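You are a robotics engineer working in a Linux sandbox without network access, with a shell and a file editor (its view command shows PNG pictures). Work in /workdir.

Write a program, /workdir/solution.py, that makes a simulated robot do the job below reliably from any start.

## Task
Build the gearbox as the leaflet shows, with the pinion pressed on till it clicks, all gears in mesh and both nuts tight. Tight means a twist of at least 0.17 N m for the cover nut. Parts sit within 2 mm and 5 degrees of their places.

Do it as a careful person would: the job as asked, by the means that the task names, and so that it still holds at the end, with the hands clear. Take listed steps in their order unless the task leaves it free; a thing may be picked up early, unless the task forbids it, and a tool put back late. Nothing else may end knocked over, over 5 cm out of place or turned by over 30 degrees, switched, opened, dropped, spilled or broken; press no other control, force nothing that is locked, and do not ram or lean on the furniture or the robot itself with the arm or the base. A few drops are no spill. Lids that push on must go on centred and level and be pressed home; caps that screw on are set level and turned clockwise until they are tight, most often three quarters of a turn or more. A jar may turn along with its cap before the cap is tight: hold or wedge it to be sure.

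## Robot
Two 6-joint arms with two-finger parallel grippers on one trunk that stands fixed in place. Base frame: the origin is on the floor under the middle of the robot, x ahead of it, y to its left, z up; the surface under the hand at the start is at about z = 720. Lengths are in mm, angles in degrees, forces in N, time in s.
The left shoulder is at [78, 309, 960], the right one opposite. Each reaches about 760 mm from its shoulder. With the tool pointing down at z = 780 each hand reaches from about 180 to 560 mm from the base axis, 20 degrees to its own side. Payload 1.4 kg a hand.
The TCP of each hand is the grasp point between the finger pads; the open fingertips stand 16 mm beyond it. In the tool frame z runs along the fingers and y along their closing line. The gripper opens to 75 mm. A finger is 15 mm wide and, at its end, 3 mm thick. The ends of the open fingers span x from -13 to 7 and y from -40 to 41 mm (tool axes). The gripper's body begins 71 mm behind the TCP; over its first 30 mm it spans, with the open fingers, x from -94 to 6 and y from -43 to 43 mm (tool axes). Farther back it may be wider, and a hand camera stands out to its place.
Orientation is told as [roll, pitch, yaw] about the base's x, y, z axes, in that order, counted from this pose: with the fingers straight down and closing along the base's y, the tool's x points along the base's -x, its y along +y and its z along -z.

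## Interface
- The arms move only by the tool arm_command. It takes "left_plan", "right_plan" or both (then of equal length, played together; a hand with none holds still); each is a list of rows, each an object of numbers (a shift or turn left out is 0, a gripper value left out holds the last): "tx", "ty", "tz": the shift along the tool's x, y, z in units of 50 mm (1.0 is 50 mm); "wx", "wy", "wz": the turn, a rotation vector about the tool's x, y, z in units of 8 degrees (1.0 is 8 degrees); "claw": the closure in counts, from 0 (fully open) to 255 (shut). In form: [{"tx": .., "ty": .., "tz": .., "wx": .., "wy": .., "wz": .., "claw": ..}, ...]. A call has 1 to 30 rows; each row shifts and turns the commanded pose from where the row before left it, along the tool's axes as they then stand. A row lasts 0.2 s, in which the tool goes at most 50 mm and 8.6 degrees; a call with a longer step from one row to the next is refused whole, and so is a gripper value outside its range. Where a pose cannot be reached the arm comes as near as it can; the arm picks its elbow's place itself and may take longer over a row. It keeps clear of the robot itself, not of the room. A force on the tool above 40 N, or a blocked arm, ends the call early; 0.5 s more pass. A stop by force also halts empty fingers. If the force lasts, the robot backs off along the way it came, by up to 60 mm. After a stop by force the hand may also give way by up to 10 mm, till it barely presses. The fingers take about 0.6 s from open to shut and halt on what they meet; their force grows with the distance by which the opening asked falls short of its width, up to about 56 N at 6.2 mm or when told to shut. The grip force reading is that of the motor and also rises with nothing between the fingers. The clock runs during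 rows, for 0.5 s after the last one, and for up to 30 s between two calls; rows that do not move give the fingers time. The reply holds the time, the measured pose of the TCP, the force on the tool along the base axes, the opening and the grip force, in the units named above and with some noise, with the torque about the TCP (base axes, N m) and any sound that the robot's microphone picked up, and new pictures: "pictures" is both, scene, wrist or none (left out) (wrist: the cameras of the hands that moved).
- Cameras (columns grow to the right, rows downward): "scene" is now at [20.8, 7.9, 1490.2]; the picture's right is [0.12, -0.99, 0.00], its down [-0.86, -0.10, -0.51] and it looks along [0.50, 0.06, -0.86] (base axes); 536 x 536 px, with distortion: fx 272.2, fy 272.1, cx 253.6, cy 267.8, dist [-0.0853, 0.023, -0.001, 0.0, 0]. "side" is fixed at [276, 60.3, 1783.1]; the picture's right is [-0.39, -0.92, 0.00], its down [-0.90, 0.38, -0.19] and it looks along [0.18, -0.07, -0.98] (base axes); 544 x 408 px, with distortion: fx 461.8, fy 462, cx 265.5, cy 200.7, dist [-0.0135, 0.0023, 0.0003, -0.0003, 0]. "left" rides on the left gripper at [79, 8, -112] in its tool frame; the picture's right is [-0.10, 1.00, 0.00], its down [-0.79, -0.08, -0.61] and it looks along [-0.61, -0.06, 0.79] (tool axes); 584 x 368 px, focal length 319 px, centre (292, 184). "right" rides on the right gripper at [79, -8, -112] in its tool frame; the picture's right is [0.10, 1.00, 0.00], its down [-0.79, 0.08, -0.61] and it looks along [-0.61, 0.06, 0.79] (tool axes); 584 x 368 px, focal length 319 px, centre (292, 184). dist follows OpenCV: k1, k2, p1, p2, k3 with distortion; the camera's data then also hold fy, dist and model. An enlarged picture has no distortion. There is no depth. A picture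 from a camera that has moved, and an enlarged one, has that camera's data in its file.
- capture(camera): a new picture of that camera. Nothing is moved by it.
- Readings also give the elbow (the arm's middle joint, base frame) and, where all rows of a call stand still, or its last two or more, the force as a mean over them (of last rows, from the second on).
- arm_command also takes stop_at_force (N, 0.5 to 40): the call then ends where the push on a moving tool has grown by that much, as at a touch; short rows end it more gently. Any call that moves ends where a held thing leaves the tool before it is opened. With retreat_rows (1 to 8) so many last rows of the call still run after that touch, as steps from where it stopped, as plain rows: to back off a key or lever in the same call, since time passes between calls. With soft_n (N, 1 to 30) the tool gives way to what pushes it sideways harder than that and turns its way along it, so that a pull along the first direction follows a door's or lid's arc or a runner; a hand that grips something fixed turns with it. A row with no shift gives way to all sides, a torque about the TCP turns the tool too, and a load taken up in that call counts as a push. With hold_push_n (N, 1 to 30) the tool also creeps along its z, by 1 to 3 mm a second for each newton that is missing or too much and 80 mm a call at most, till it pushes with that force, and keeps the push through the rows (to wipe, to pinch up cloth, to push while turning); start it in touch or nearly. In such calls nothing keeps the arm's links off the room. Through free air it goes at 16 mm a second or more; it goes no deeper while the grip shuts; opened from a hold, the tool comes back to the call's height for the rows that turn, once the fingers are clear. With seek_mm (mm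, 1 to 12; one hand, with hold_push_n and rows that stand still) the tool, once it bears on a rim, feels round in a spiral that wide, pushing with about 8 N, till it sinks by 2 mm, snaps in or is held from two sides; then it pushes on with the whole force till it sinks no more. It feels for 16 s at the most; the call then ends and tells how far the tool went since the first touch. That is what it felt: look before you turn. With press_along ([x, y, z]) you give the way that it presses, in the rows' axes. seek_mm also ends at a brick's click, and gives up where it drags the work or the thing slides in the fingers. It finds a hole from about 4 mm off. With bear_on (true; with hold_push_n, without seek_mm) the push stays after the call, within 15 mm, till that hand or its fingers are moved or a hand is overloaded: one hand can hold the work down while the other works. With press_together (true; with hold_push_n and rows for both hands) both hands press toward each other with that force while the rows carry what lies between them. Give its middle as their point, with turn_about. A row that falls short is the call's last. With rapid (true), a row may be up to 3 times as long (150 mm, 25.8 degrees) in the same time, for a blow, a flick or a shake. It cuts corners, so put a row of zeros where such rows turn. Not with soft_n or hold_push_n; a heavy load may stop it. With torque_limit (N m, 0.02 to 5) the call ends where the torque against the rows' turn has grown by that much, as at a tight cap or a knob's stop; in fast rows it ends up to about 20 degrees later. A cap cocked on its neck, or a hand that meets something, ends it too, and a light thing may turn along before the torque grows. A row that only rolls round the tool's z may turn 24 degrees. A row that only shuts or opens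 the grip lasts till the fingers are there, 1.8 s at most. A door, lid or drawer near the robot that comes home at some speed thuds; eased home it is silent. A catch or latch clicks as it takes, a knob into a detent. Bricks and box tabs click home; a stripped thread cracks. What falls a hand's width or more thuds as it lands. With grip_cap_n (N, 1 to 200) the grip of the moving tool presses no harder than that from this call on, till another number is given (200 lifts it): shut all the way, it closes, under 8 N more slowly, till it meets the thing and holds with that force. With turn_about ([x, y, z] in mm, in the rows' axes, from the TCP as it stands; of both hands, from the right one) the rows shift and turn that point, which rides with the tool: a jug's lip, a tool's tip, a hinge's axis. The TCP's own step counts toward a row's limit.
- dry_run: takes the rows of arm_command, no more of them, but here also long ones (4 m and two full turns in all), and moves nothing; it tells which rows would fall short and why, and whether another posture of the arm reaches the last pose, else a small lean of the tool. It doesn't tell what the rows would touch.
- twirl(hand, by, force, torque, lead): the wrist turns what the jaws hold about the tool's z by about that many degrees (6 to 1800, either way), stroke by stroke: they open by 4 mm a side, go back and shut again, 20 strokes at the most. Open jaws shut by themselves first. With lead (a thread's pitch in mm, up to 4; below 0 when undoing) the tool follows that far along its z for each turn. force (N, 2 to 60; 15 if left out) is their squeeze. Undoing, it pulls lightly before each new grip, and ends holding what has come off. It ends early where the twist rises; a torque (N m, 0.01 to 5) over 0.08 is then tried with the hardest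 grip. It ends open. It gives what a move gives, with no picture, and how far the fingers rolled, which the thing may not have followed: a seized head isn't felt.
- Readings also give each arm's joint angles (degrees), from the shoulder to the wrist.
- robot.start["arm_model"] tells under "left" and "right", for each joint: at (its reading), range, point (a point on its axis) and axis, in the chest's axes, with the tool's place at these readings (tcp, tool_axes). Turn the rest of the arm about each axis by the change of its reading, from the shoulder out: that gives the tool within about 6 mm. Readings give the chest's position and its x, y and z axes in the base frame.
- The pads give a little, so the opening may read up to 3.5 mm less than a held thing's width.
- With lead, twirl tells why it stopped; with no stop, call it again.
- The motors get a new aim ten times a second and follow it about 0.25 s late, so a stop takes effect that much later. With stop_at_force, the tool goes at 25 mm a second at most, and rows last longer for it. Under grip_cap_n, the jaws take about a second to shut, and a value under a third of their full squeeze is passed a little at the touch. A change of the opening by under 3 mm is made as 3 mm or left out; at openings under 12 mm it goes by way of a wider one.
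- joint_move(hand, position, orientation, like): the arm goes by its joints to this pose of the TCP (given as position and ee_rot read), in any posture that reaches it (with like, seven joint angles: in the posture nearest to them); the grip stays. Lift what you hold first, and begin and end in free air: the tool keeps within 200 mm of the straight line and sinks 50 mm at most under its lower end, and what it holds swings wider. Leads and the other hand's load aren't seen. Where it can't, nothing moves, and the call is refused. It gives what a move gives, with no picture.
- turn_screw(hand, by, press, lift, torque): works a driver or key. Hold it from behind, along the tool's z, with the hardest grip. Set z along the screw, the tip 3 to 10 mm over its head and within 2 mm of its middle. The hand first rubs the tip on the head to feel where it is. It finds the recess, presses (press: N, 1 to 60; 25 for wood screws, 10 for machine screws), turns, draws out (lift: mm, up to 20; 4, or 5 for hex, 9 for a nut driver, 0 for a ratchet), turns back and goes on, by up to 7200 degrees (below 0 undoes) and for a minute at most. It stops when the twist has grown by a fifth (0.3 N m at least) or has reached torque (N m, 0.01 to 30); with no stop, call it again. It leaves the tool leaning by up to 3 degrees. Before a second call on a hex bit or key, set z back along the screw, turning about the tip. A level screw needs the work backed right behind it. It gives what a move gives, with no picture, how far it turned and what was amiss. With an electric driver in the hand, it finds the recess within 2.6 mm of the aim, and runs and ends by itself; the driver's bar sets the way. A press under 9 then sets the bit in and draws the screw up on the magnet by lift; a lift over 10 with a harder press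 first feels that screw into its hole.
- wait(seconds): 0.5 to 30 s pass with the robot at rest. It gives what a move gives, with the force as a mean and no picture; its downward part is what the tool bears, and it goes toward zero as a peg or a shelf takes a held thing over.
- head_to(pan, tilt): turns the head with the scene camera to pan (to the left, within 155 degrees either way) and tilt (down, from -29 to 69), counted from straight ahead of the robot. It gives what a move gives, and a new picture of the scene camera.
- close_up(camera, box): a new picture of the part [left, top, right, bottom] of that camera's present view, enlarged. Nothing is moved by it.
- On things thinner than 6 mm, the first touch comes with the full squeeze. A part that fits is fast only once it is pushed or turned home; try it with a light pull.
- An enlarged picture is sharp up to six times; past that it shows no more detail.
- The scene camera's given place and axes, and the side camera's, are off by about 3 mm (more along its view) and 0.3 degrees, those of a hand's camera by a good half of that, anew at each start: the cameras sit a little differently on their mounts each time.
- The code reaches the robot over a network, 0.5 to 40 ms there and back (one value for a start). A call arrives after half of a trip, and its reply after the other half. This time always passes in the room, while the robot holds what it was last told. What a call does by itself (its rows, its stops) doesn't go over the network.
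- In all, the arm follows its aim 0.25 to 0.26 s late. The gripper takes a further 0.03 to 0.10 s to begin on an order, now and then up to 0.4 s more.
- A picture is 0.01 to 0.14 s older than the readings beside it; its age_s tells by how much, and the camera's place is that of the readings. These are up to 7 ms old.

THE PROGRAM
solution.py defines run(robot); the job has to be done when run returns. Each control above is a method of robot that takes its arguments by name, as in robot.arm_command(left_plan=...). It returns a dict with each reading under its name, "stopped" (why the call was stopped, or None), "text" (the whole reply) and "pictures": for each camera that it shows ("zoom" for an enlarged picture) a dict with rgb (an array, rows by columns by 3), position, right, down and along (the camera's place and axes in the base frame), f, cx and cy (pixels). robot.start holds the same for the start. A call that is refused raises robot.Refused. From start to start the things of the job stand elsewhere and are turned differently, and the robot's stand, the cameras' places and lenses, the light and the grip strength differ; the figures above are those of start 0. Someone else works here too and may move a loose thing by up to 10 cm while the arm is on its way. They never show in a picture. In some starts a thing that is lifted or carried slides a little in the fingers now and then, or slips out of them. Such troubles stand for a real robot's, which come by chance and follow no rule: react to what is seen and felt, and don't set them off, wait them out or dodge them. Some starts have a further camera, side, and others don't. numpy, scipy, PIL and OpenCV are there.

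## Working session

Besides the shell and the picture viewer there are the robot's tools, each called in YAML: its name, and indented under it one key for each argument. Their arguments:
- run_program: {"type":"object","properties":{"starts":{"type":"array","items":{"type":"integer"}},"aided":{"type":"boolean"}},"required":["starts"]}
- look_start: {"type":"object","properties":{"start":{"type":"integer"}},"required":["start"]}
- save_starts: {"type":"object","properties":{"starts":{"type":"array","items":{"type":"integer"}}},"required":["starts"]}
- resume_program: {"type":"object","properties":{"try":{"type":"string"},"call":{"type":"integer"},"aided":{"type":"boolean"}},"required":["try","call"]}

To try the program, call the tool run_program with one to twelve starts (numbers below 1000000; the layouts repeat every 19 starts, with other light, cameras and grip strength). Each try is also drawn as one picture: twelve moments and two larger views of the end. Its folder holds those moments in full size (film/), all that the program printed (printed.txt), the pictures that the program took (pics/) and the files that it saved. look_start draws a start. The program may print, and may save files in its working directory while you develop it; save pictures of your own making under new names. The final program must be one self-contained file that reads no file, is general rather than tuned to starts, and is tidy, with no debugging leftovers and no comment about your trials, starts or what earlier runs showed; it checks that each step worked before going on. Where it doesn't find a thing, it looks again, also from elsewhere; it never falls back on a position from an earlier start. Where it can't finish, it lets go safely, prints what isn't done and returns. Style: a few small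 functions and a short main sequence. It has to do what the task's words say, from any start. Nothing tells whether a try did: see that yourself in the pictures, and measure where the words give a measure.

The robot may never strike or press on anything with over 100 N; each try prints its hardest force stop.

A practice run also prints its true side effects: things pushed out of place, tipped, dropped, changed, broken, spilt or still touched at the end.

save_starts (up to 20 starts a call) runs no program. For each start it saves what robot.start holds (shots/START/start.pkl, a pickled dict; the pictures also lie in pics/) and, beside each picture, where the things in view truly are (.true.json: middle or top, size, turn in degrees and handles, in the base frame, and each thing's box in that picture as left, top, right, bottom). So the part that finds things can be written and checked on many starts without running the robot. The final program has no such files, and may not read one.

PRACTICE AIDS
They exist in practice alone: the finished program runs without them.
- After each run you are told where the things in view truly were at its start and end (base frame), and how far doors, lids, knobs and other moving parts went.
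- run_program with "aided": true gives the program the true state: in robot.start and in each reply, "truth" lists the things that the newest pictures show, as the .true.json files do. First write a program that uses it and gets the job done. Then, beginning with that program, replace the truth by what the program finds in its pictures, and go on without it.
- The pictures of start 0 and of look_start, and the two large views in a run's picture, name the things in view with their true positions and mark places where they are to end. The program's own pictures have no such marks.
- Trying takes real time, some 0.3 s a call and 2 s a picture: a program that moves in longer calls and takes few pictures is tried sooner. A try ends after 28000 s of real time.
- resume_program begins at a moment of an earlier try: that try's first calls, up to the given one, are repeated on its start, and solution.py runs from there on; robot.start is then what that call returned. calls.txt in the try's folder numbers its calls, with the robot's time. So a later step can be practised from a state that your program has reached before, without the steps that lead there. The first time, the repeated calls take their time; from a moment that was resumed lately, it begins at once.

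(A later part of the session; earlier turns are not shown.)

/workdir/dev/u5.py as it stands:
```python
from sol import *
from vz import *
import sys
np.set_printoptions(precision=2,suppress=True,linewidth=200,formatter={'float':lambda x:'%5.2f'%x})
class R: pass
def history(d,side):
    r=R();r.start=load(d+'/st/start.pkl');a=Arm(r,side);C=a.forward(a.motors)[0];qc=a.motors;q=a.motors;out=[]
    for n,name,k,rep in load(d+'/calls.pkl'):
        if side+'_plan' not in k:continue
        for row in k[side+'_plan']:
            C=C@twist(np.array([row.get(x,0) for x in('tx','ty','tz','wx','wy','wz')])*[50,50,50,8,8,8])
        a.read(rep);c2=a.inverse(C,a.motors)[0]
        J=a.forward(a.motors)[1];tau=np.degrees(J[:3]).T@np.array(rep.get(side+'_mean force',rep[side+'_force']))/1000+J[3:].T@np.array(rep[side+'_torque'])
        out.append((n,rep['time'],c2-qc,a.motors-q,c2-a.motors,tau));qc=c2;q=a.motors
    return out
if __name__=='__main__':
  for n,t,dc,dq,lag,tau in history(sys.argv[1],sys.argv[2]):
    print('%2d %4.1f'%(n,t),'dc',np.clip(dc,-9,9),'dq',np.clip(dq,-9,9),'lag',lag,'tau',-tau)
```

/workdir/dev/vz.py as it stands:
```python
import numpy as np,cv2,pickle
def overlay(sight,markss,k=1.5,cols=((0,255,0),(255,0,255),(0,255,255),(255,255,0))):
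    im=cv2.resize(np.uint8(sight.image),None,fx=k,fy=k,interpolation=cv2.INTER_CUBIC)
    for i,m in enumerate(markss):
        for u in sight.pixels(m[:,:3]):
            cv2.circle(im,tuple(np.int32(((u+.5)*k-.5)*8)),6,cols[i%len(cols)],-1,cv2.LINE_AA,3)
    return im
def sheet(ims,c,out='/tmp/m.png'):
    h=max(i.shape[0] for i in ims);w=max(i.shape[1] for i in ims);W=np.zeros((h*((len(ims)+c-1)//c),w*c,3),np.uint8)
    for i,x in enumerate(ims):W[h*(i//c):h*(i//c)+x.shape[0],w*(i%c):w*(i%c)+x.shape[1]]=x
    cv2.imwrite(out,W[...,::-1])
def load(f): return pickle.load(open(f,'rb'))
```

```bash
cd /workdir/dev; python3 u5.py ../runs/009_start12 left | sed 's/ 0.00/  .  /g; s/-0.00/  .  /g' | cut -c1-140
```

```text
 2  5.3 dc [-9.00  9.00 -7.76 -9.00  0.73 -9.00] dq [-9.00  9.00 -7.41 -9.00  0.57 -9.00] lag [-0.42  0.54 -0.35 -0.12  0.17 -0.38] tau [-0.
 3  6.0 dc [  .     .     .     .     .     .  ] dq [ 0.02   .    0.04 -0.05   .    0.02] lag [-0.43  0.54 -0.39 -0.07  0.16 -0.40] tau [-0.
 4  6.8 dc [  .     .     .     .     .     .  ] dq [-0.02  0.01 -0.02  0.01   .   -0.02] lag [-0.42  0.53 -0.37 -0.08  0.17 -0.38] tau [-0.
 5  7.5 dc [  .     .     .     .     .     .  ] dq [  .     .     .     .     .     .  ] lag [-0.42  0.53 -0.37 -0.08  0.17 -0.38] tau [-0.
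 6  8.3 dc [  .     .     .     .     .     .  ] dq [  .    0.01  0.01 -0.02  0.03  0.10] lag [-0.42  0.52 -0.38 -0.06  0.14 -0.48] tau [-0.
 8 12.5 dc [  .     .     .     .     .     .  ] dq [-0.03  0.02 -0.04  0.02 -0.01 -0.03] lag [-0.38  0.50 -0.34 -0.08  0.15 -0.45] tau [-0.
 9 13.5 dc [  .     .     .    2.00  0.01 -0.01] dq [-0.01  0.15 -0.22  1.88 -0.17 -0.02] lag [-0.37  0.35 -0.12  0.04  0.32 -0.43] tau [-0.
10 14.2 dc [  .     .     .     .     .     .  ] dq [ 0.01  0.01  0.02 -0.04  0.10  0.01] lag [-0.38  0.34 -0.14  0.08  0.22 -0.44] tau [-0.
11 15.0 dc [  .     .     .    0.30   .     .  ] dq [  .    0.04 -0.06  0.22   .     .  ] lag [-0.37  0.29 -0.08  0.16  0.22 -0.44] tau [ 0.
12 15.7 dc [  .     .     .     .     .     .  ] dq [  .     .     .     .     .     .  ] lag [-0.37  0.29 -0.08  0.16  0.22 -0.44] tau [ 0.
13 16.4 dc [  .     .     .    0.30   .     .  ] dq [-0.13  0.04 -0.11  0.07 -0.03 -0.12] lag [-0.25  0.25  0.03  0.39  0.25 -0.32] tau [ 0.
14 17.2 dc [  .     .     .     .     .     .  ] dq [-0.02 -0.01  0.04 -0.03 -0.01 -0.02] lag [-0.23  0.26 -0.01  0.42  0.25 -0.30] tau [-0.
15 17.9 dc [  .     .     .   -3.00 -0.01  0.02] dq [-0.09 -0.02  0.06 -2.13 -0.04  0.02] lag [-0.13  0.29 -0.07 -0.45  0.29 -0.30] tau [-0.
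16 18.7 dc [  .     .     .     .     .     .  ] dq [ 0.03 -0.01  0.02 -0.01  0.11  0.02] lag [-0.16  0.30 -0.09 -0.44  0.18 -0.33] tau [-0.
17 19.4 dc [  .     .     .   -0.30   .     .  ] dq [ 0.02 -0.07  0.11 -0.54 -0.01  0.02] lag [-0.18  0.37 -0.20 -0.19  0.19 -0.35] tau [-0.
18 20.1 dc [  .     .     .     .     .     .  ] dq [  .    0.09 -0.16  0.17   .     .  ] lag [-0.18  0.27 -0.03 -0.36  0.19 -0.35] tau [-0.
19 20.9 dc [  .     .     .   -0.30   .     .  ] dq [-0.01 -0.07  0.09 -0.52 -0.01 -0.01] lag [-0.17  0.34 -0.13 -0.14  0.20 -0.34] tau [ 0.
20 21.6 dc [  .     .     .     .     .     .  ] dq [-0.01   .    0.03 -0.02   .   -0.01] lag [-0.16  0.35 -0.15 -0.12  0.20 -0.33] tau [-0.
21 22.4 dc [  .     .     .    1.00   .   -0.01] dq [-0.02  0.02  0.06  0.72 -0.09 -0.02] lag [-0.14  0.33 -0.22  0.16  0.29 -0.31] tau [-0.
22 23.1 dc [  .     .     .     .     .     .  ] dq [ 0.03  0.01 -0.04  0.03  0.11  0.03] lag [-0.17  0.32 -0.18  0.13  0.18 -0.34] tau [ 0.
23 23.8 dc [  .   -0.01  2.01   .    0.01 -0.01] dq [-0.06  0.03  1.33  0.04 -0.08 -0.06] lag [-0.11  0.28  0.51  0.09  0.27 -0.29] tau [-0.
24 24.6 dc [  .     .     .     .     .     .  ] dq [ 0.03  0.08 -0.09  0.11  0.11  0.03] lag [-0.15  0.20  0.59 -0.02  0.16 -0.32] tau [ 0.
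25 25.3 dc [  .     .    0.30   .     .     .  ] dq [  .    0.02  0.57 -0.08 -0.09   .  ] lag [-0.15  0.19  0.32  0.06  0.25 -0.32] tau [-0.
26 26.1 dc [  .     .     .     .     .     .  ] dq [-0.01 -0.01  0.01 -0.01   .   -0.01] lag [-0.14  0.19  0.31  0.07  0.25 -0.31] tau [-0.
27 26.8 dc [  .     .    0.30   .     .     .  ] dq [ 0.03 -0.04  0.51 -0.07  0.12  0.03] lag [-0.17  0.24  0.10  0.14  0.14 -0.33] tau [-0.
28 27.5 dc [  .     .     .     .     .     .  ] dq [  .    0.10 -0.15  0.15   .     .  ] lag [-0.17  0.14  0.25 -0.01  0.14 -0.33] tau [-0.
29 28.3 dc [  .    0.01 -3.02  0.01 -0.01  0.01] dq [-0.09 -0.07 -2.12 -0.01 -0.17 -0.08] lag [-0.08  0.23 -0.66  0.01  0.30 -0.25] tau [-0.
30 29.0 dc [  .     .     .     .     .     .  ] dq [ 0.05 -0.08  0.15 -0.17  0.11  0.05] lag [-0.13  0.31 -0.81  0.17  0.19 -0.29] tau [-0.
31 29.8 dc [  .     .   -0.30   .     .     .  ] dq [-0.02   .   -0.27  0.07  0.09 -0.02] lag [-0.11  0.31 -0.84  0.11  0.10 -0.28] tau [-0.
32 30.5 dc [  .     .     .     .     .     .  ] dq [-0.01  0.01 -0.05  0.04 -0.10 -0.01] lag [-0.09  0.30 -0.79  0.07  0.20 -0.26] tau [  .
33 31.2 dc [  .     .   -0.30   .     .     .  ] dq [ 0.01 -0.01 -0.22  0.03  0.10  0.02] lag [-0.11  0.31 -0.87  0.04  0.10 -0.28] tau [ 0.
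34 32.0 dc [  .     .     .     .     .     .  ] dq [ 0.01  0.02 -0.06  0.04   .    0.01] lag [-0.12  0.29 -0.81   .    0.10 -0.28] tau [-0.
35 32.7 dc [  .     .    1.01   .     .     .  ] dq [ 0.05 -0.01  0.04 -0.03  0.01  0.04] lag [-0.16  0.29  0.16  0.03  0.09 -0.33] tau [-0.
36 33.5 dc [  .     .     .     .     .     .  ] dq [-0.01  0.02 -0.03  0.01   .     .  ] lag [-0.16  0.27  0.20  0.01  0.09 -0.33] tau [ 0.
37 34.2 dc [ 0.01  1.99  0.03 -0.01  0.01   .  ] dq [-0.05  1.19  0.29 -0.28 -0.09 -0.05] lag [-0.10  1.07 -0.07  0.28  0.18 -0.28] tau [-0.
38 34.9 dc [  .     .     .     .     .     .  ] dq [ 0.01 -0.01  0.05 -0.03   .     .  ] lag [-0.10  1.08 -0.11  0.31  0.18 -0.28] tau [ 0.
39 35.7 dc [  .    0.30   .     .     .     .  ] dq [-0.01  0.72  0.27  0.41  0.03 -0.02] lag [-0.09  0.66 -0.37 -0.10  0.16 -0.26] tau [ 0.
40 36.4 dc [  .     .     .     .     .     .  ] dq [ 0.01   .   -0.03  0.02   .    0.01] lag [-0.10  0.65 -0.35 -0.13  0.15 -0.27] tau [ 0.
41 37.2 dc [  .    0.30   .     .     .     .  ] dq [ 0.01 -0.04  0.13 -0.29   .    0.01] lag [-0.11  0.99 -0.47  0.16  0.16 -0.28] tau [-0.
42 37.9 dc [  .     .     .     .     .     .  ] dq [-0.01 -0.01  0.01 -0.01   .   -0.01] lag [-0.10  1.00 -0.49  0.16  0.16 -0.27] tau [-0.
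43 38.6 dc [-0.01 -2.98 -0.04  0.02 -0.01   .  ] dq [ 0.18 -0.51 -0.34  0.35  0.11  0.08] lag [-0.29 -1.46 -0.19 -0.17  0.04 -0.35] tau [-0.
44 39.4 dc [  .     .     .     .     .     .  ] dq [-0.15   .    0.02 -0.02 -0.11 -0.05] lag [-0.15 -1.46 -0.21 -0.15  0.15 -0.31] tau [-0.
45 40.1 dc [  .   -0.30   .     .     .     .  ] dq [ 0.03 -1.00  0.03 -0.14  0.08  0.03] lag [-0.18 -0.76 -0.25 -0.01  0.07 -0.34] tau [ 0.
46 40.9 dc [  .     .     .     .     .     .  ] dq [  .    0.01  0.01 -0.02   .     .  ] lag [-0.18 -0.77 -0.26  0.01  0.07 -0.34] tau [-0.
47 41.8 dc [  .   -0.30   .     .     .     .  ] dq [-0.09 -0.21 -0.09  0.01 -0.13 -0.09] lag [-0.09 -0.85 -0.17   .    0.20 -0.25] tau [-0.
48 42.5 dc [  .     .     .     .     .     .  ] dq [ 0.05  0.02  0.01 -0.04  0.11  0.05] lag [-0.14 -0.87 -0.18  0.04  0.08 -0.30] tau [ 0.
49 43.3 dc [  .    0.99  0.01 -0.01   .     .  ] dq [-0.05  0.12   .   -0.02 -0.11 -0.05] lag [-0.08   .   -0.17  0.05  0.20 -0.25] tau [ 0.
50 44.0 dc [  .     .     .     .     .     .  ] dq [-0.01  0.01 -0.05  0.03   .     .  ] lag [-0.07 -0.01 -0.13  0.02  0.20 -0.24] tau [ 0.
51 44.8 dc [  .     .     .   -0.01  2.00   .  ] dq [-0.04 -0.11  0.09 -0.03  1.89 -0.04] lag [-0.04  0.09 -0.22  0.05  0.31 -0.21] tau [-0.
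52 45.5 dc [  .     .     .     .     .     .  ] dq [ 0.06  0.01  0.03 -0.04  0.01  0.06] lag [-0.09  0.08 -0.25  0.08  0.30 -0.26] tau [-0.
53 46.2 dc [  .     .     .     .    0.30   .  ] dq [-0.02 -0.02  0.03 -0.01 -0.01 -0.02] lag [-0.07  0.10 -0.28  0.10  0.60 -0.24] tau [ 0.
54 47.0 dc [  .     .     .     .     .     .  ] dq [  .     .     .     .     .     .  ] lag [-0.07  0.10 -0.28  0.10  0.60 -0.24] tau [-0.
55 47.7 dc [  .     .     .     .    0.30   .  ] dq [ 0.02  0.04 -0.03 -0.01  0.18 -0.07] lag [-0.09  0.06 -0.25  0.11  0.72 -0.17] tau [ 0.
56 48.5 dc [  .     .     .     .     .     .  ] dq [-0.02 -0.03   .    0.03  0.02  0.07] lag [-0.07  0.09 -0.25  0.08  0.70 -0.24] tau [ 0.
57 49.2 dc [  .     .     .    0.01 -3.00   .  ] dq [-0.05   .   -0.01 -0.05 -2.01 -0.04] lag [-0.02  0.09 -0.24  0.13 -0.28 -0.20] tau [-0.
58 49.9 dc [  .     .     .     .     .     .  ] dq [ 0.02 -0.01  0.02 -0.01   .    0.02] lag [-0.04  0.10 -0.26  0.14 -0.29 -0.21] tau [  .
59 50.7 dc [  .     .     .     .   -0.30   .  ] dq [ 0.04  0.03 -0.04  0.02 -0.02 -0.06] lag [-0.07  0.08 -0.22  0.12 -0.57 -0.15] tau [ 0.
60 51.4 dc [  .     .     .     .     .     .  ] dq [  .     .     .     .     .     .  ] lag [-0.07  0.08 -0.22  0.12 -0.57 -0.15] tau [ 0.
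61 52.3 dc [  .     .     .     .   -0.30   .  ] dq [ 0.22 -0.03  0.02  0.02 -0.62 -0.08] lag [-0.29  0.10 -0.24  0.10 -0.25 -0.07] tau [ 0.
62 53.0 dc [  .     .     .     .     .     .  ] dq [-0.21 -0.01  0.09 -0.08 -0.10 -0.01] lag [-0.08  0.11 -0.33  0.18 -0.15 -0.06] tau [-0.
63 53.7 dc [  .     .     .     .    1.00   .  ] dq [-0.01 -0.03 -0.09  0.22  0.37 -0.11] lag [-0.07  0.15 -0.24 -0.04  0.48  0.05] tau [ 0.
64 54.5 dc [  .     .     .     .     .     .  ] dq [-0.01  0.10 -0.12  0.13  0.03  0.09] lag [-0.06  0.05 -0.11 -0.17  0.45 -0.03] tau [-0.
65 55.2 dc [ 2.00 -0.02  0.02 -0.01   .     .  ] dq [ 1.66 -0.03  0.12 -0.21  0.31  0.06] lag [ 0.29  0.06 -0.22  0.03  0.14 -0.09] tau [ 0.
66 56.0 dc [  .     .     .     .     .     .  ] dq [-0.03  0.01 -0.02  0.01 -0.11 -0.02] lag [ 0.31  0.05 -0.20  0.02  0.25 -0.07] tau [ 0.
67 56.7 dc [ 0.30   .     .     .     .     .  ] dq [ 0.13  0.01  0.01 -0.02  0.01  0.03] lag [ 0.49  0.03 -0.20  0.03  0.24 -0.09] tau [ 0.
68 57.4 dc [  .     .     .     .     .     .  ] dq [  .     .     .     .     .     .  ] lag [ 0.49  0.03 -0.20  0.03  0.24 -0.09] tau [ 0.
69 58.2 dc [ 0.30   .     .     .     .     .  ] dq [ 0.28 -0.05  0.03  0.02 -0.10 -0.02] lag [ 0.50  0.07 -0.23  0.01  0.34 -0.07] tau [ 0.
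70 58.9 dc [  .     .     .     .     .     .  ] dq [ 0.04  0.01  0.02 -0.02  0.11  0.04] lag [ 0.46  0.07 -0.24  0.04  0.24 -0.11] tau [-0.
71 59.7 dc [-3.00  0.03 -0.03  0.01   .     .  ] dq [-2.49  0.08 -0.09  0.11 -0.02 -0.09] lag [-0.04  0.02 -0.18 -0.07  0.26 -0.02] tau [-0.
72 60.4 dc [  .     .     .     .     .     .  ] dq [-0.02 -0.09  0.13 -0.14 -0.01 -0.02] lag [-0.03  0.11 -0.31  0.08  0.26   .  ] tau [-0.
73 61.1 dc [-0.30   .     .     .     .     .  ] dq [-0.20  0.05 -0.16  0.11 -0.03 -0.10] lag [-0.13  0.06 -0.15 -0.03  0.29  0.09] tau [-0.
74 61.9 dc [  .     .     .     .     .     .  ] dq [  .     .     .     .     .     .  ] lag [-0.13  0.06 -0.15 -0.03  0.29  0.09] tau [-0.
75 62.6 dc [-0.30   .     .     .     .     .  ] dq [-0.16 -0.08  0.16 -0.08  0.01  0.04] lag [-0.27  0.14 -0.32  0.05  0.28  0.05] tau [ 0.
76 63.4 dc [  .     .     .     .     .     .  ] dq [-0.02  0.01 -0.02  0.01   .   -0.02] lag [-0.25  0.13 -0.30  0.05  0.28  0.07] tau [-0.
77 64.1 dc [ 1.00 -0.01  0.01   .     .     .  ] dq [ 0.39  0.11 -0.19  0.18  0.02  0.08] lag [ 0.36  0.02 -0.10 -0.14  0.26 -0.02] tau [ 0.
78 64.8 dc [  .     .     .     .     .     .  ] dq [  .     .     .     .     .     .  ] lag [ 0.36  0.02 -0.10 -0.14  0.26 -0.02] tau [ 0.
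79 65.6 dc [  .     .     .     .     .    2.00] dq [ 0.09 -0.04 -0.01  0.05  0.08  1.44] lag [ 0.27  0.06 -0.10 -0.19  0.18  0.55] tau [  .
80 66.3 dc [  .     .     .     .     .     .  ] dq [ 0.04   .   -0.02  0.02  0.01  0.04] lag [ 0.23  0.06 -0.07 -0.21  0.17  0.51] tau [ 0.
81 67.1 dc [  .     .     .     .     .    0.30] dq [-0.03  0.04 -0.03 -0.02 -0.03  0.26] lag [ 0.26  0.01 -0.05 -0.19  0.20  0.55] tau [ 0.
82 67.8 dc [  .     .     .     .     .     .  ] dq [ 0.01 -0.08  0.15 -0.17   .    0.01] lag [ 0.25  0.10 -0.20 -0.03  0.20  0.53] tau [ 0.
83 68.5 dc [  .     .     .     .     .    0.30] dq [  .     .   -0.02  0.02   .    0.39] lag [ 0.25  0.10 -0.18 -0.05  0.19  0.44] tau [-0.
84 69.3 dc [  .     .     .     .     .     .  ] dq [  .     .     .     .   -0.03 -0.10] lag [ 0.25  0.10 -0.18 -0.05  0.22  0.54] tau [ 0.
85 70.0 dc [  .     .     .     .     .   -3.00] dq [ 0.01  0.02 -0.07 -0.05  0.04 -2.12] lag [ 0.24  0.08 -0.11  0.01  0.18 -0.34] tau [ 0.
86 70.8 dc [  .     .     .     .     .     .  ] dq [ 0.01 -0.02  0.03 -0.01   .     .  ] lag [ 0.24  0.10 -0.14  0.02  0.18 -0.35] tau [ 0.
87 71.5 dc [  .     .     .     .     .   -0.30] dq [ 0.04  0.07 -0.06  0.19  0.09 -0.45] lag [ 0.20  0.03 -0.08 -0.17  0.09 -0.20] tau [ 0.
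88 72.2 dc [  .     .     .     .     .     .  ] dq [-0.04 -0.01 -0.03  0.04 -0.11 -0.04] lag [ 0.23  0.04 -0.05 -0.21  0.20 -0.16] tau [ 0.
89 73.0 dc [  .     .     .     .     .   -0.30] dq [ 0.01  0.01 -0.01  0.01   .    0.01] lag [ 0.22  0.03 -0.03 -0.22  0.20 -0.47] tau [ 0.
90 73.7 dc [  .     .     .     .     .     .  ] dq [  .     .     .     .     .     .  ] lag [ 0.22  0.03 -0.03 -0.22  0.20 -0.47] tau [ 0.
91 74.5 dc [  .     .     .     .     .    1.00] dq [ 0.04 -0.01 -0.03  0.04  0.04  0.14] lag [ 0.18  0.04   .   -0.26  0.16  0.39] tau [ 0.
92 75.2 dc [  .     .     .     .     .     .  ] dq [-0.01  0.02 -0.03  0.01   .     .  ] lag [ 0.19  0.02  0.04 -0.27  0.17  0.40] tau [-0.
```

```bash
cd /workdir/dev; ls; cat mk.sh; wc -l src/*; cat src/a_geometry.py
```

```text
__pycache__
base0.py
devtail.py
kin.py
mk.sh
mont.py
mount_left.pkl
mount_right.pkl
ortho.py
poses.pkl
poses2.pkl
sol.py
src
t1.py
t2.py
t3.py
t4.py
t5.py
t6.py
t7.py
t8.py
t9.py
u1.py
u2.py
u3.py
u4.py
u5.py
vis0.py
vz.py
x1.py
x2.py
x3.py
#!/bin/bash
# mk.sh [tail]: builds dev/sol.py (clean) and solution.py (clean + dev tail)
cd /workdir/dev
cat src/[a-z]_*.py > sol.py
if [ -n "$1" ]; then cat sol.py devtail.py "$1" > ../solution.py; else cp sol.py ../solution.py; fi
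python3 -m py_compile ../solution.py
  197 src/a_geometry.py
  152 src/b_vision.py
  179 src/c_arm.py
  221 src/d_bench.py
   79 src/e_steps.py
  828 total
"""Builds the leaflet's gearbox with two soft arms that are guided by their hand cameras.

Poses are 4 x 4 matrices (mm, degrees) in the work frame, which lies on the mat under the middle of the housing.
"""
from collections import namedtuple

import cv2
import numpy as np
from numpy.linalg import inv, norm
from scipy.ndimage import gaussian_filter1d
from scipy.spatial.transform import Rotation


class Setback(Exception):
    """A step did not work and may be tried again."""


# ---------------------------------------------------------------- poses

def frame(origin, axes=np.eye(3)):
    pose = np.eye(4)
    pose[:3, :3], pose[:3, 3] = axes, origin
    return pose


def twist(d):
    """Pose from a shift and a rotation vector."""
    return frame(d[:3], Rotation.from_rotvec(d[3:], degrees=True).as_matrix())


def untwist(pose):
    return np.concatenate([pose[..., :3, 3], Rotation.from_matrix(pose[..., :3, :3]).as_rotvec(degrees=True)], -1)


def upright(x=0, y=0, z=0, yaw=0):
    return twist([x, y, z, 0, 0, yaw])


def raised(pose, height):
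    return upright(z=height) @ pose


def yaw_of(pose):
    return np.degrees(np.arctan2(pose[1, 0] - pose[0, 1], pose[0, 0] + pose[1, 1]))


def lean_of(pose):
    return np.degrees(np.arccos(np.clip(pose[2, 2], -1, 1)))


def wrap(angle, period=360):
    return (angle + period / 2) % period - period / 2


def apply(pose, points):
    return np.asarray(points, float) @ pose[:3, :3].T + pose[:3, 3]


def unit(v):
    return v / np.maximum(norm(v, axis=-1, keepdims=True), 1e-9)


# ---------------------------------------------------------------- models of the things

# A tint is the mix of red, green and blue in which a face is brighter than what lies round it.
LIGHT, WARM = np.ones(3) / 3, np.array([1, 0, -1.])
RED, YELLOW, BLUE = np.array([1, -.3, -.2]), np.array([.6, .4, -.7]), np.array([-.7, 0, 1])
STEP, EITHER, RIDGE = range(3)      # kinds of edge: brighter inside, brighter on either side, a thin line
SHANK = 3                           # a rod of which only the flanks show

Solid = namedtuple('Solid', 'x y half_x half_y corner bottom top tint kind teeth', defaults=[STEP, 0])


def rod(radius, bottom, top, tint, x=0, y=0, kind=STEP):
    return Solid(x, y, radius, radius, radius, bottom, top, tint, kind)


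def cog(teeth, bottom, top, tint):
    return rod(.75 * teeth + 1.5, bottom, top, tint)._replace(teeth=teeth)


def hole(radius, level, tint, y=0):
    return rod(radius, level, level, -tint, y=y)


def compound(teeth, tint):
    return [cog(teeth, 0, 6, tint), cog(12, 6, 17, tint), hole(3.1, 17, tint)]


class Body:
    """A rigid thing made of upright solids; its pose is None till it has been seen."""

    def __init__(self, name, solids, pose=None, lines=np.zeros((0, 10))):
        self.name, self.solids, self.pose, self.lines = name, solids, pose, lines
        self.sizes = np.array([s[:7] for s in solids], float)
        self.height = self.sizes[:, 6].max()
        self.radius = self.sizes[:, 2:4].max()
        self.round = self.sizes[0, 2] == self.sizes[0, 3]

    def outside(self, flat):
        """Distance of points (..., solid, 2) from the footprint of each solid."""
        q = np.abs(flat - self.sizes[:, :2]) - self.sizes[:, 2:4] + self.sizes[:, 4:5]
        return norm(np.maximum(q, 0), axis=-1) + np.minimum(q.max(-1), 0) - self.sizes[:, 4]

    def distance(self, points):
        """Distance of work-frame points from each solid and the space under it (..., solid)."""
        local = apply(inv(self.pose), points)[..., None, :]
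        aside, above = self.outside(local[..., :2]), local[..., 2] - self.sizes[:, 6]
        return np.where(above > 0, np.hypot(np.maximum(aside, 0), above), aside)

    def covers(self, points, eye):
        """Which solid hides which point from the eye (point, solid); all in the body's own frame."""
        start, ray = points[:, None], (eye - points)[:, None]
        rise = np.where(np.abs(ray[..., 2]) < 1e-6, 1e-6, ray[..., 2])
        ends = (self.sizes[:, 5] + .2 - start[..., 2]) / rise, (self.sizes[:, 6] - .2 - start[..., 2]) / rise
        near, far = np.clip(np.minimum(*ends), 0, 1), np.clip(np.maximum(*ends), 0, 1)
        closest = ((self.sizes[:, :2] - start[..., :2]) * ray[..., :2]).sum(-1) / ((ray[..., :2] ** 2).sum(-1) + 1e-9)
        along = np.stack([near, (near + far) / 2, far, np.clip(closest, near, far)])
        inside = self.outside(start[..., :2] + along[..., None] * ray[..., :2]).min(0) < .4
        return inside & (far > near) & (self.sizes[:, 6] > self.sizes[:, 5])


def strokes(a, b, tint, kind, step):
    """Cuts the segments a-b into marks: rows of point, half length, tint and kind, with the inside on the left."""
    count = np.maximum(1, np.round(norm(b - a, axis=1) / step)).astype(int)
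    i = np.repeat(np.arange(len(count)), count)
    share = (np.arange(len(i)) - np.repeat(np.cumsum(count) - count, count) + .5) / count[i]
    span = (b - a)[i]
    return np.c_[a[i] + share[:, None] * span, .4 * span / count[i, None],
                 np.broadcast_to(tint, a.shape)[i], np.broadcast_to(kind, count.shape)[i]]


def outline(solid):
    """Corners of a solid's footprint, anticlockwise."""
    if solid.teeth:
        radius = np.tile(solid.corner - np.array([3.3, 1.6, .2, .2, 1.6, 3.3]), solid.teeth)
        first = 0 if solid.teeth == 12 else .5          # unturned, a small gear has a tooth on +y and a wheel a gap
        angle = np.repeat((np.arange(solid.teeth) + first) * 2 * np.pi / solid.teeth + np.pi / 2, 6)
        angle += np.tile([-.95, -.9, -.3, .3, .9, .95], solid.teeth) / radius
        return np.c_[radius * np.cos(angle), radius * np.sin(angle)]
    count = 24 if solid.corner > 4 else 16 if solid.corner else 4
    angle = (np.arange(count) + .5) * 2 * np.pi / count
    way = np.c_[np.cos(angle), np.sin(angle)]
    reach = np.array(solid[2:4]) - solid.corner
    return solid[:2] + np.sign(way) * reach + way * solid.corner / np.cos(np.pi / count)


def edges(solid, eye, step):
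    """Marks along the top rim of a solid and down its two flanks, as the eye sees them."""
    flat = outline(solid)
    a, low = (np.c_[flat, np.full(len(flat), z)] for z in (solid.top, solid.bottom))
    b = np.roll(a, -1, 0)
    front = np.cross(eye - a, b - a)[:, 2] > 0
    dark_wall = front & (solid.top > solid.bottom) & (solid.tint.sum() < -.5)
    down, up = front & ~np.roll(front, 1), ~front & np.roll(front, 1)
    flanks = np.r_[a[down], low[up]], np.r_[low[down], a[up]]
    if solid.kind == SHANK:
        return strokes(*flanks, solid.tint, EITHER, step / 3)
    marks = [strokes(a, b, solid.tint, np.where(dark_wall, EITHER, solid.kind), step)]
    if solid.top - solid.bottom > 3 and not solid.teeth:
        marks.append(strokes(*flanks, solid.tint, solid.kind, step / 2))
        if solid.half_x == solid.half_y == solid.corner and solid.bottom == 0:
            marks.append(strokes(low[front], np.roll(low, -1, 0)[front], solid.tint, EITHER, step))
    return np.vstack(marks)


def pin(radius, bottom, top, y=0):
    """A steel pin with tapered ends."""
    return [rod(radius, bottom + 3, top - 3, LIGHT, y=y, kind=SHANK), rod(radius * .63, bottom, top, LIGHT, y=y, kind=EITHER)]


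SPINDLE, BUSHES, STUDS = 72, (41.6, 9.7, -23.7, -58.6), (97, -99)       # y on the housing
DECK, BUSH_TOPS, STUD_TOP = 33.8, (35.6, 42.6, 49.6, 56.6), 88          # heights over the mat
RACK_HOLES = [(-125, y, 3) for y in (100, 55, 10)]

MAT = Solid(-40, 0, 161, 306, 8, -.3, -.3, -WARM)
HOUSING = [Solid(0, 0, 31, 112, 6, 0, DECK, -LIGHT), rod(13, DECK, 34.3, LIGHT, y=SPINDLE),
           rod(2, 36, 44.5, LIGHT, y=SPINDLE, kind=SHANK),
           *[rod(6.3, DECK, top, WARM, y=y) for y, top in zip(BUSHES, BUSH_TOPS)],
           *[solid for y in STUDS for solid in pin(2.8, DECK - 3, STUD_TOP, y)]]
FIXTURES = [*[Solid(x, 0, 4.8, 80.7, 0, 0, 9.7, WARM) for x in (-36.8, 36.8)],
            *[Solid(0, y, 22.4, 5, 0, 0, 9.7, WARM) for y in (-117.7, 117.7)],
            *[Solid(-135, y, 24, 5, 0, 0, 7, WARM) for y in (-246, -104)],
            Solid(-125, 54.8, 13.2, 64.7, 0, 0, 17.5, WARM), Solid(60, -255, 14.7, 14.7, 0, 0, 17.5, WARM)]
GRID = strokes(np.array([[x, -300, .15] for x in np.arange(-190.3, 111, 50)] + [[-190, y, .15] for y in range(-300, 301, 50)]),
               np.array([[x, 300, .15] for x in np.arange(-190.3, 111, 50)] + [[110, y, .15] for y in range(-300, 301, 50)]),
               LIGHT, RIDGE, 10)

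PINION = [cog(12, 0, 12, YELLOW), hole(2, 12, YELLOW)]
AXLE = pin(3, 0, 58)
OUTPUT = [cog(34, 16, 22, BLUE), rod(9, 22, 31.3, BLUE), *pin(3, 0, 54)]
PILLAR = [rod(7, 0, 41, LIGHT, kind=EITHER), hole(3.3, 40.2, LIGHT)]
COVER = [Solid(0, 0, 17, 112, 6, 0, 5, LIGHT), *[Solid(x, 0, 1, 75, 0, 5, 10, LIGHT) for x in (-16, 16)],
         rod(8.8, 5, 5, -WARM, y=BUSHES[3]), *[hole(3.4, 5, LIGHT, y) for y in STUDS + BUSHES]]
NUT = [rod(11.7, 0, 12, RED), hole(3, 12, RED)]
```

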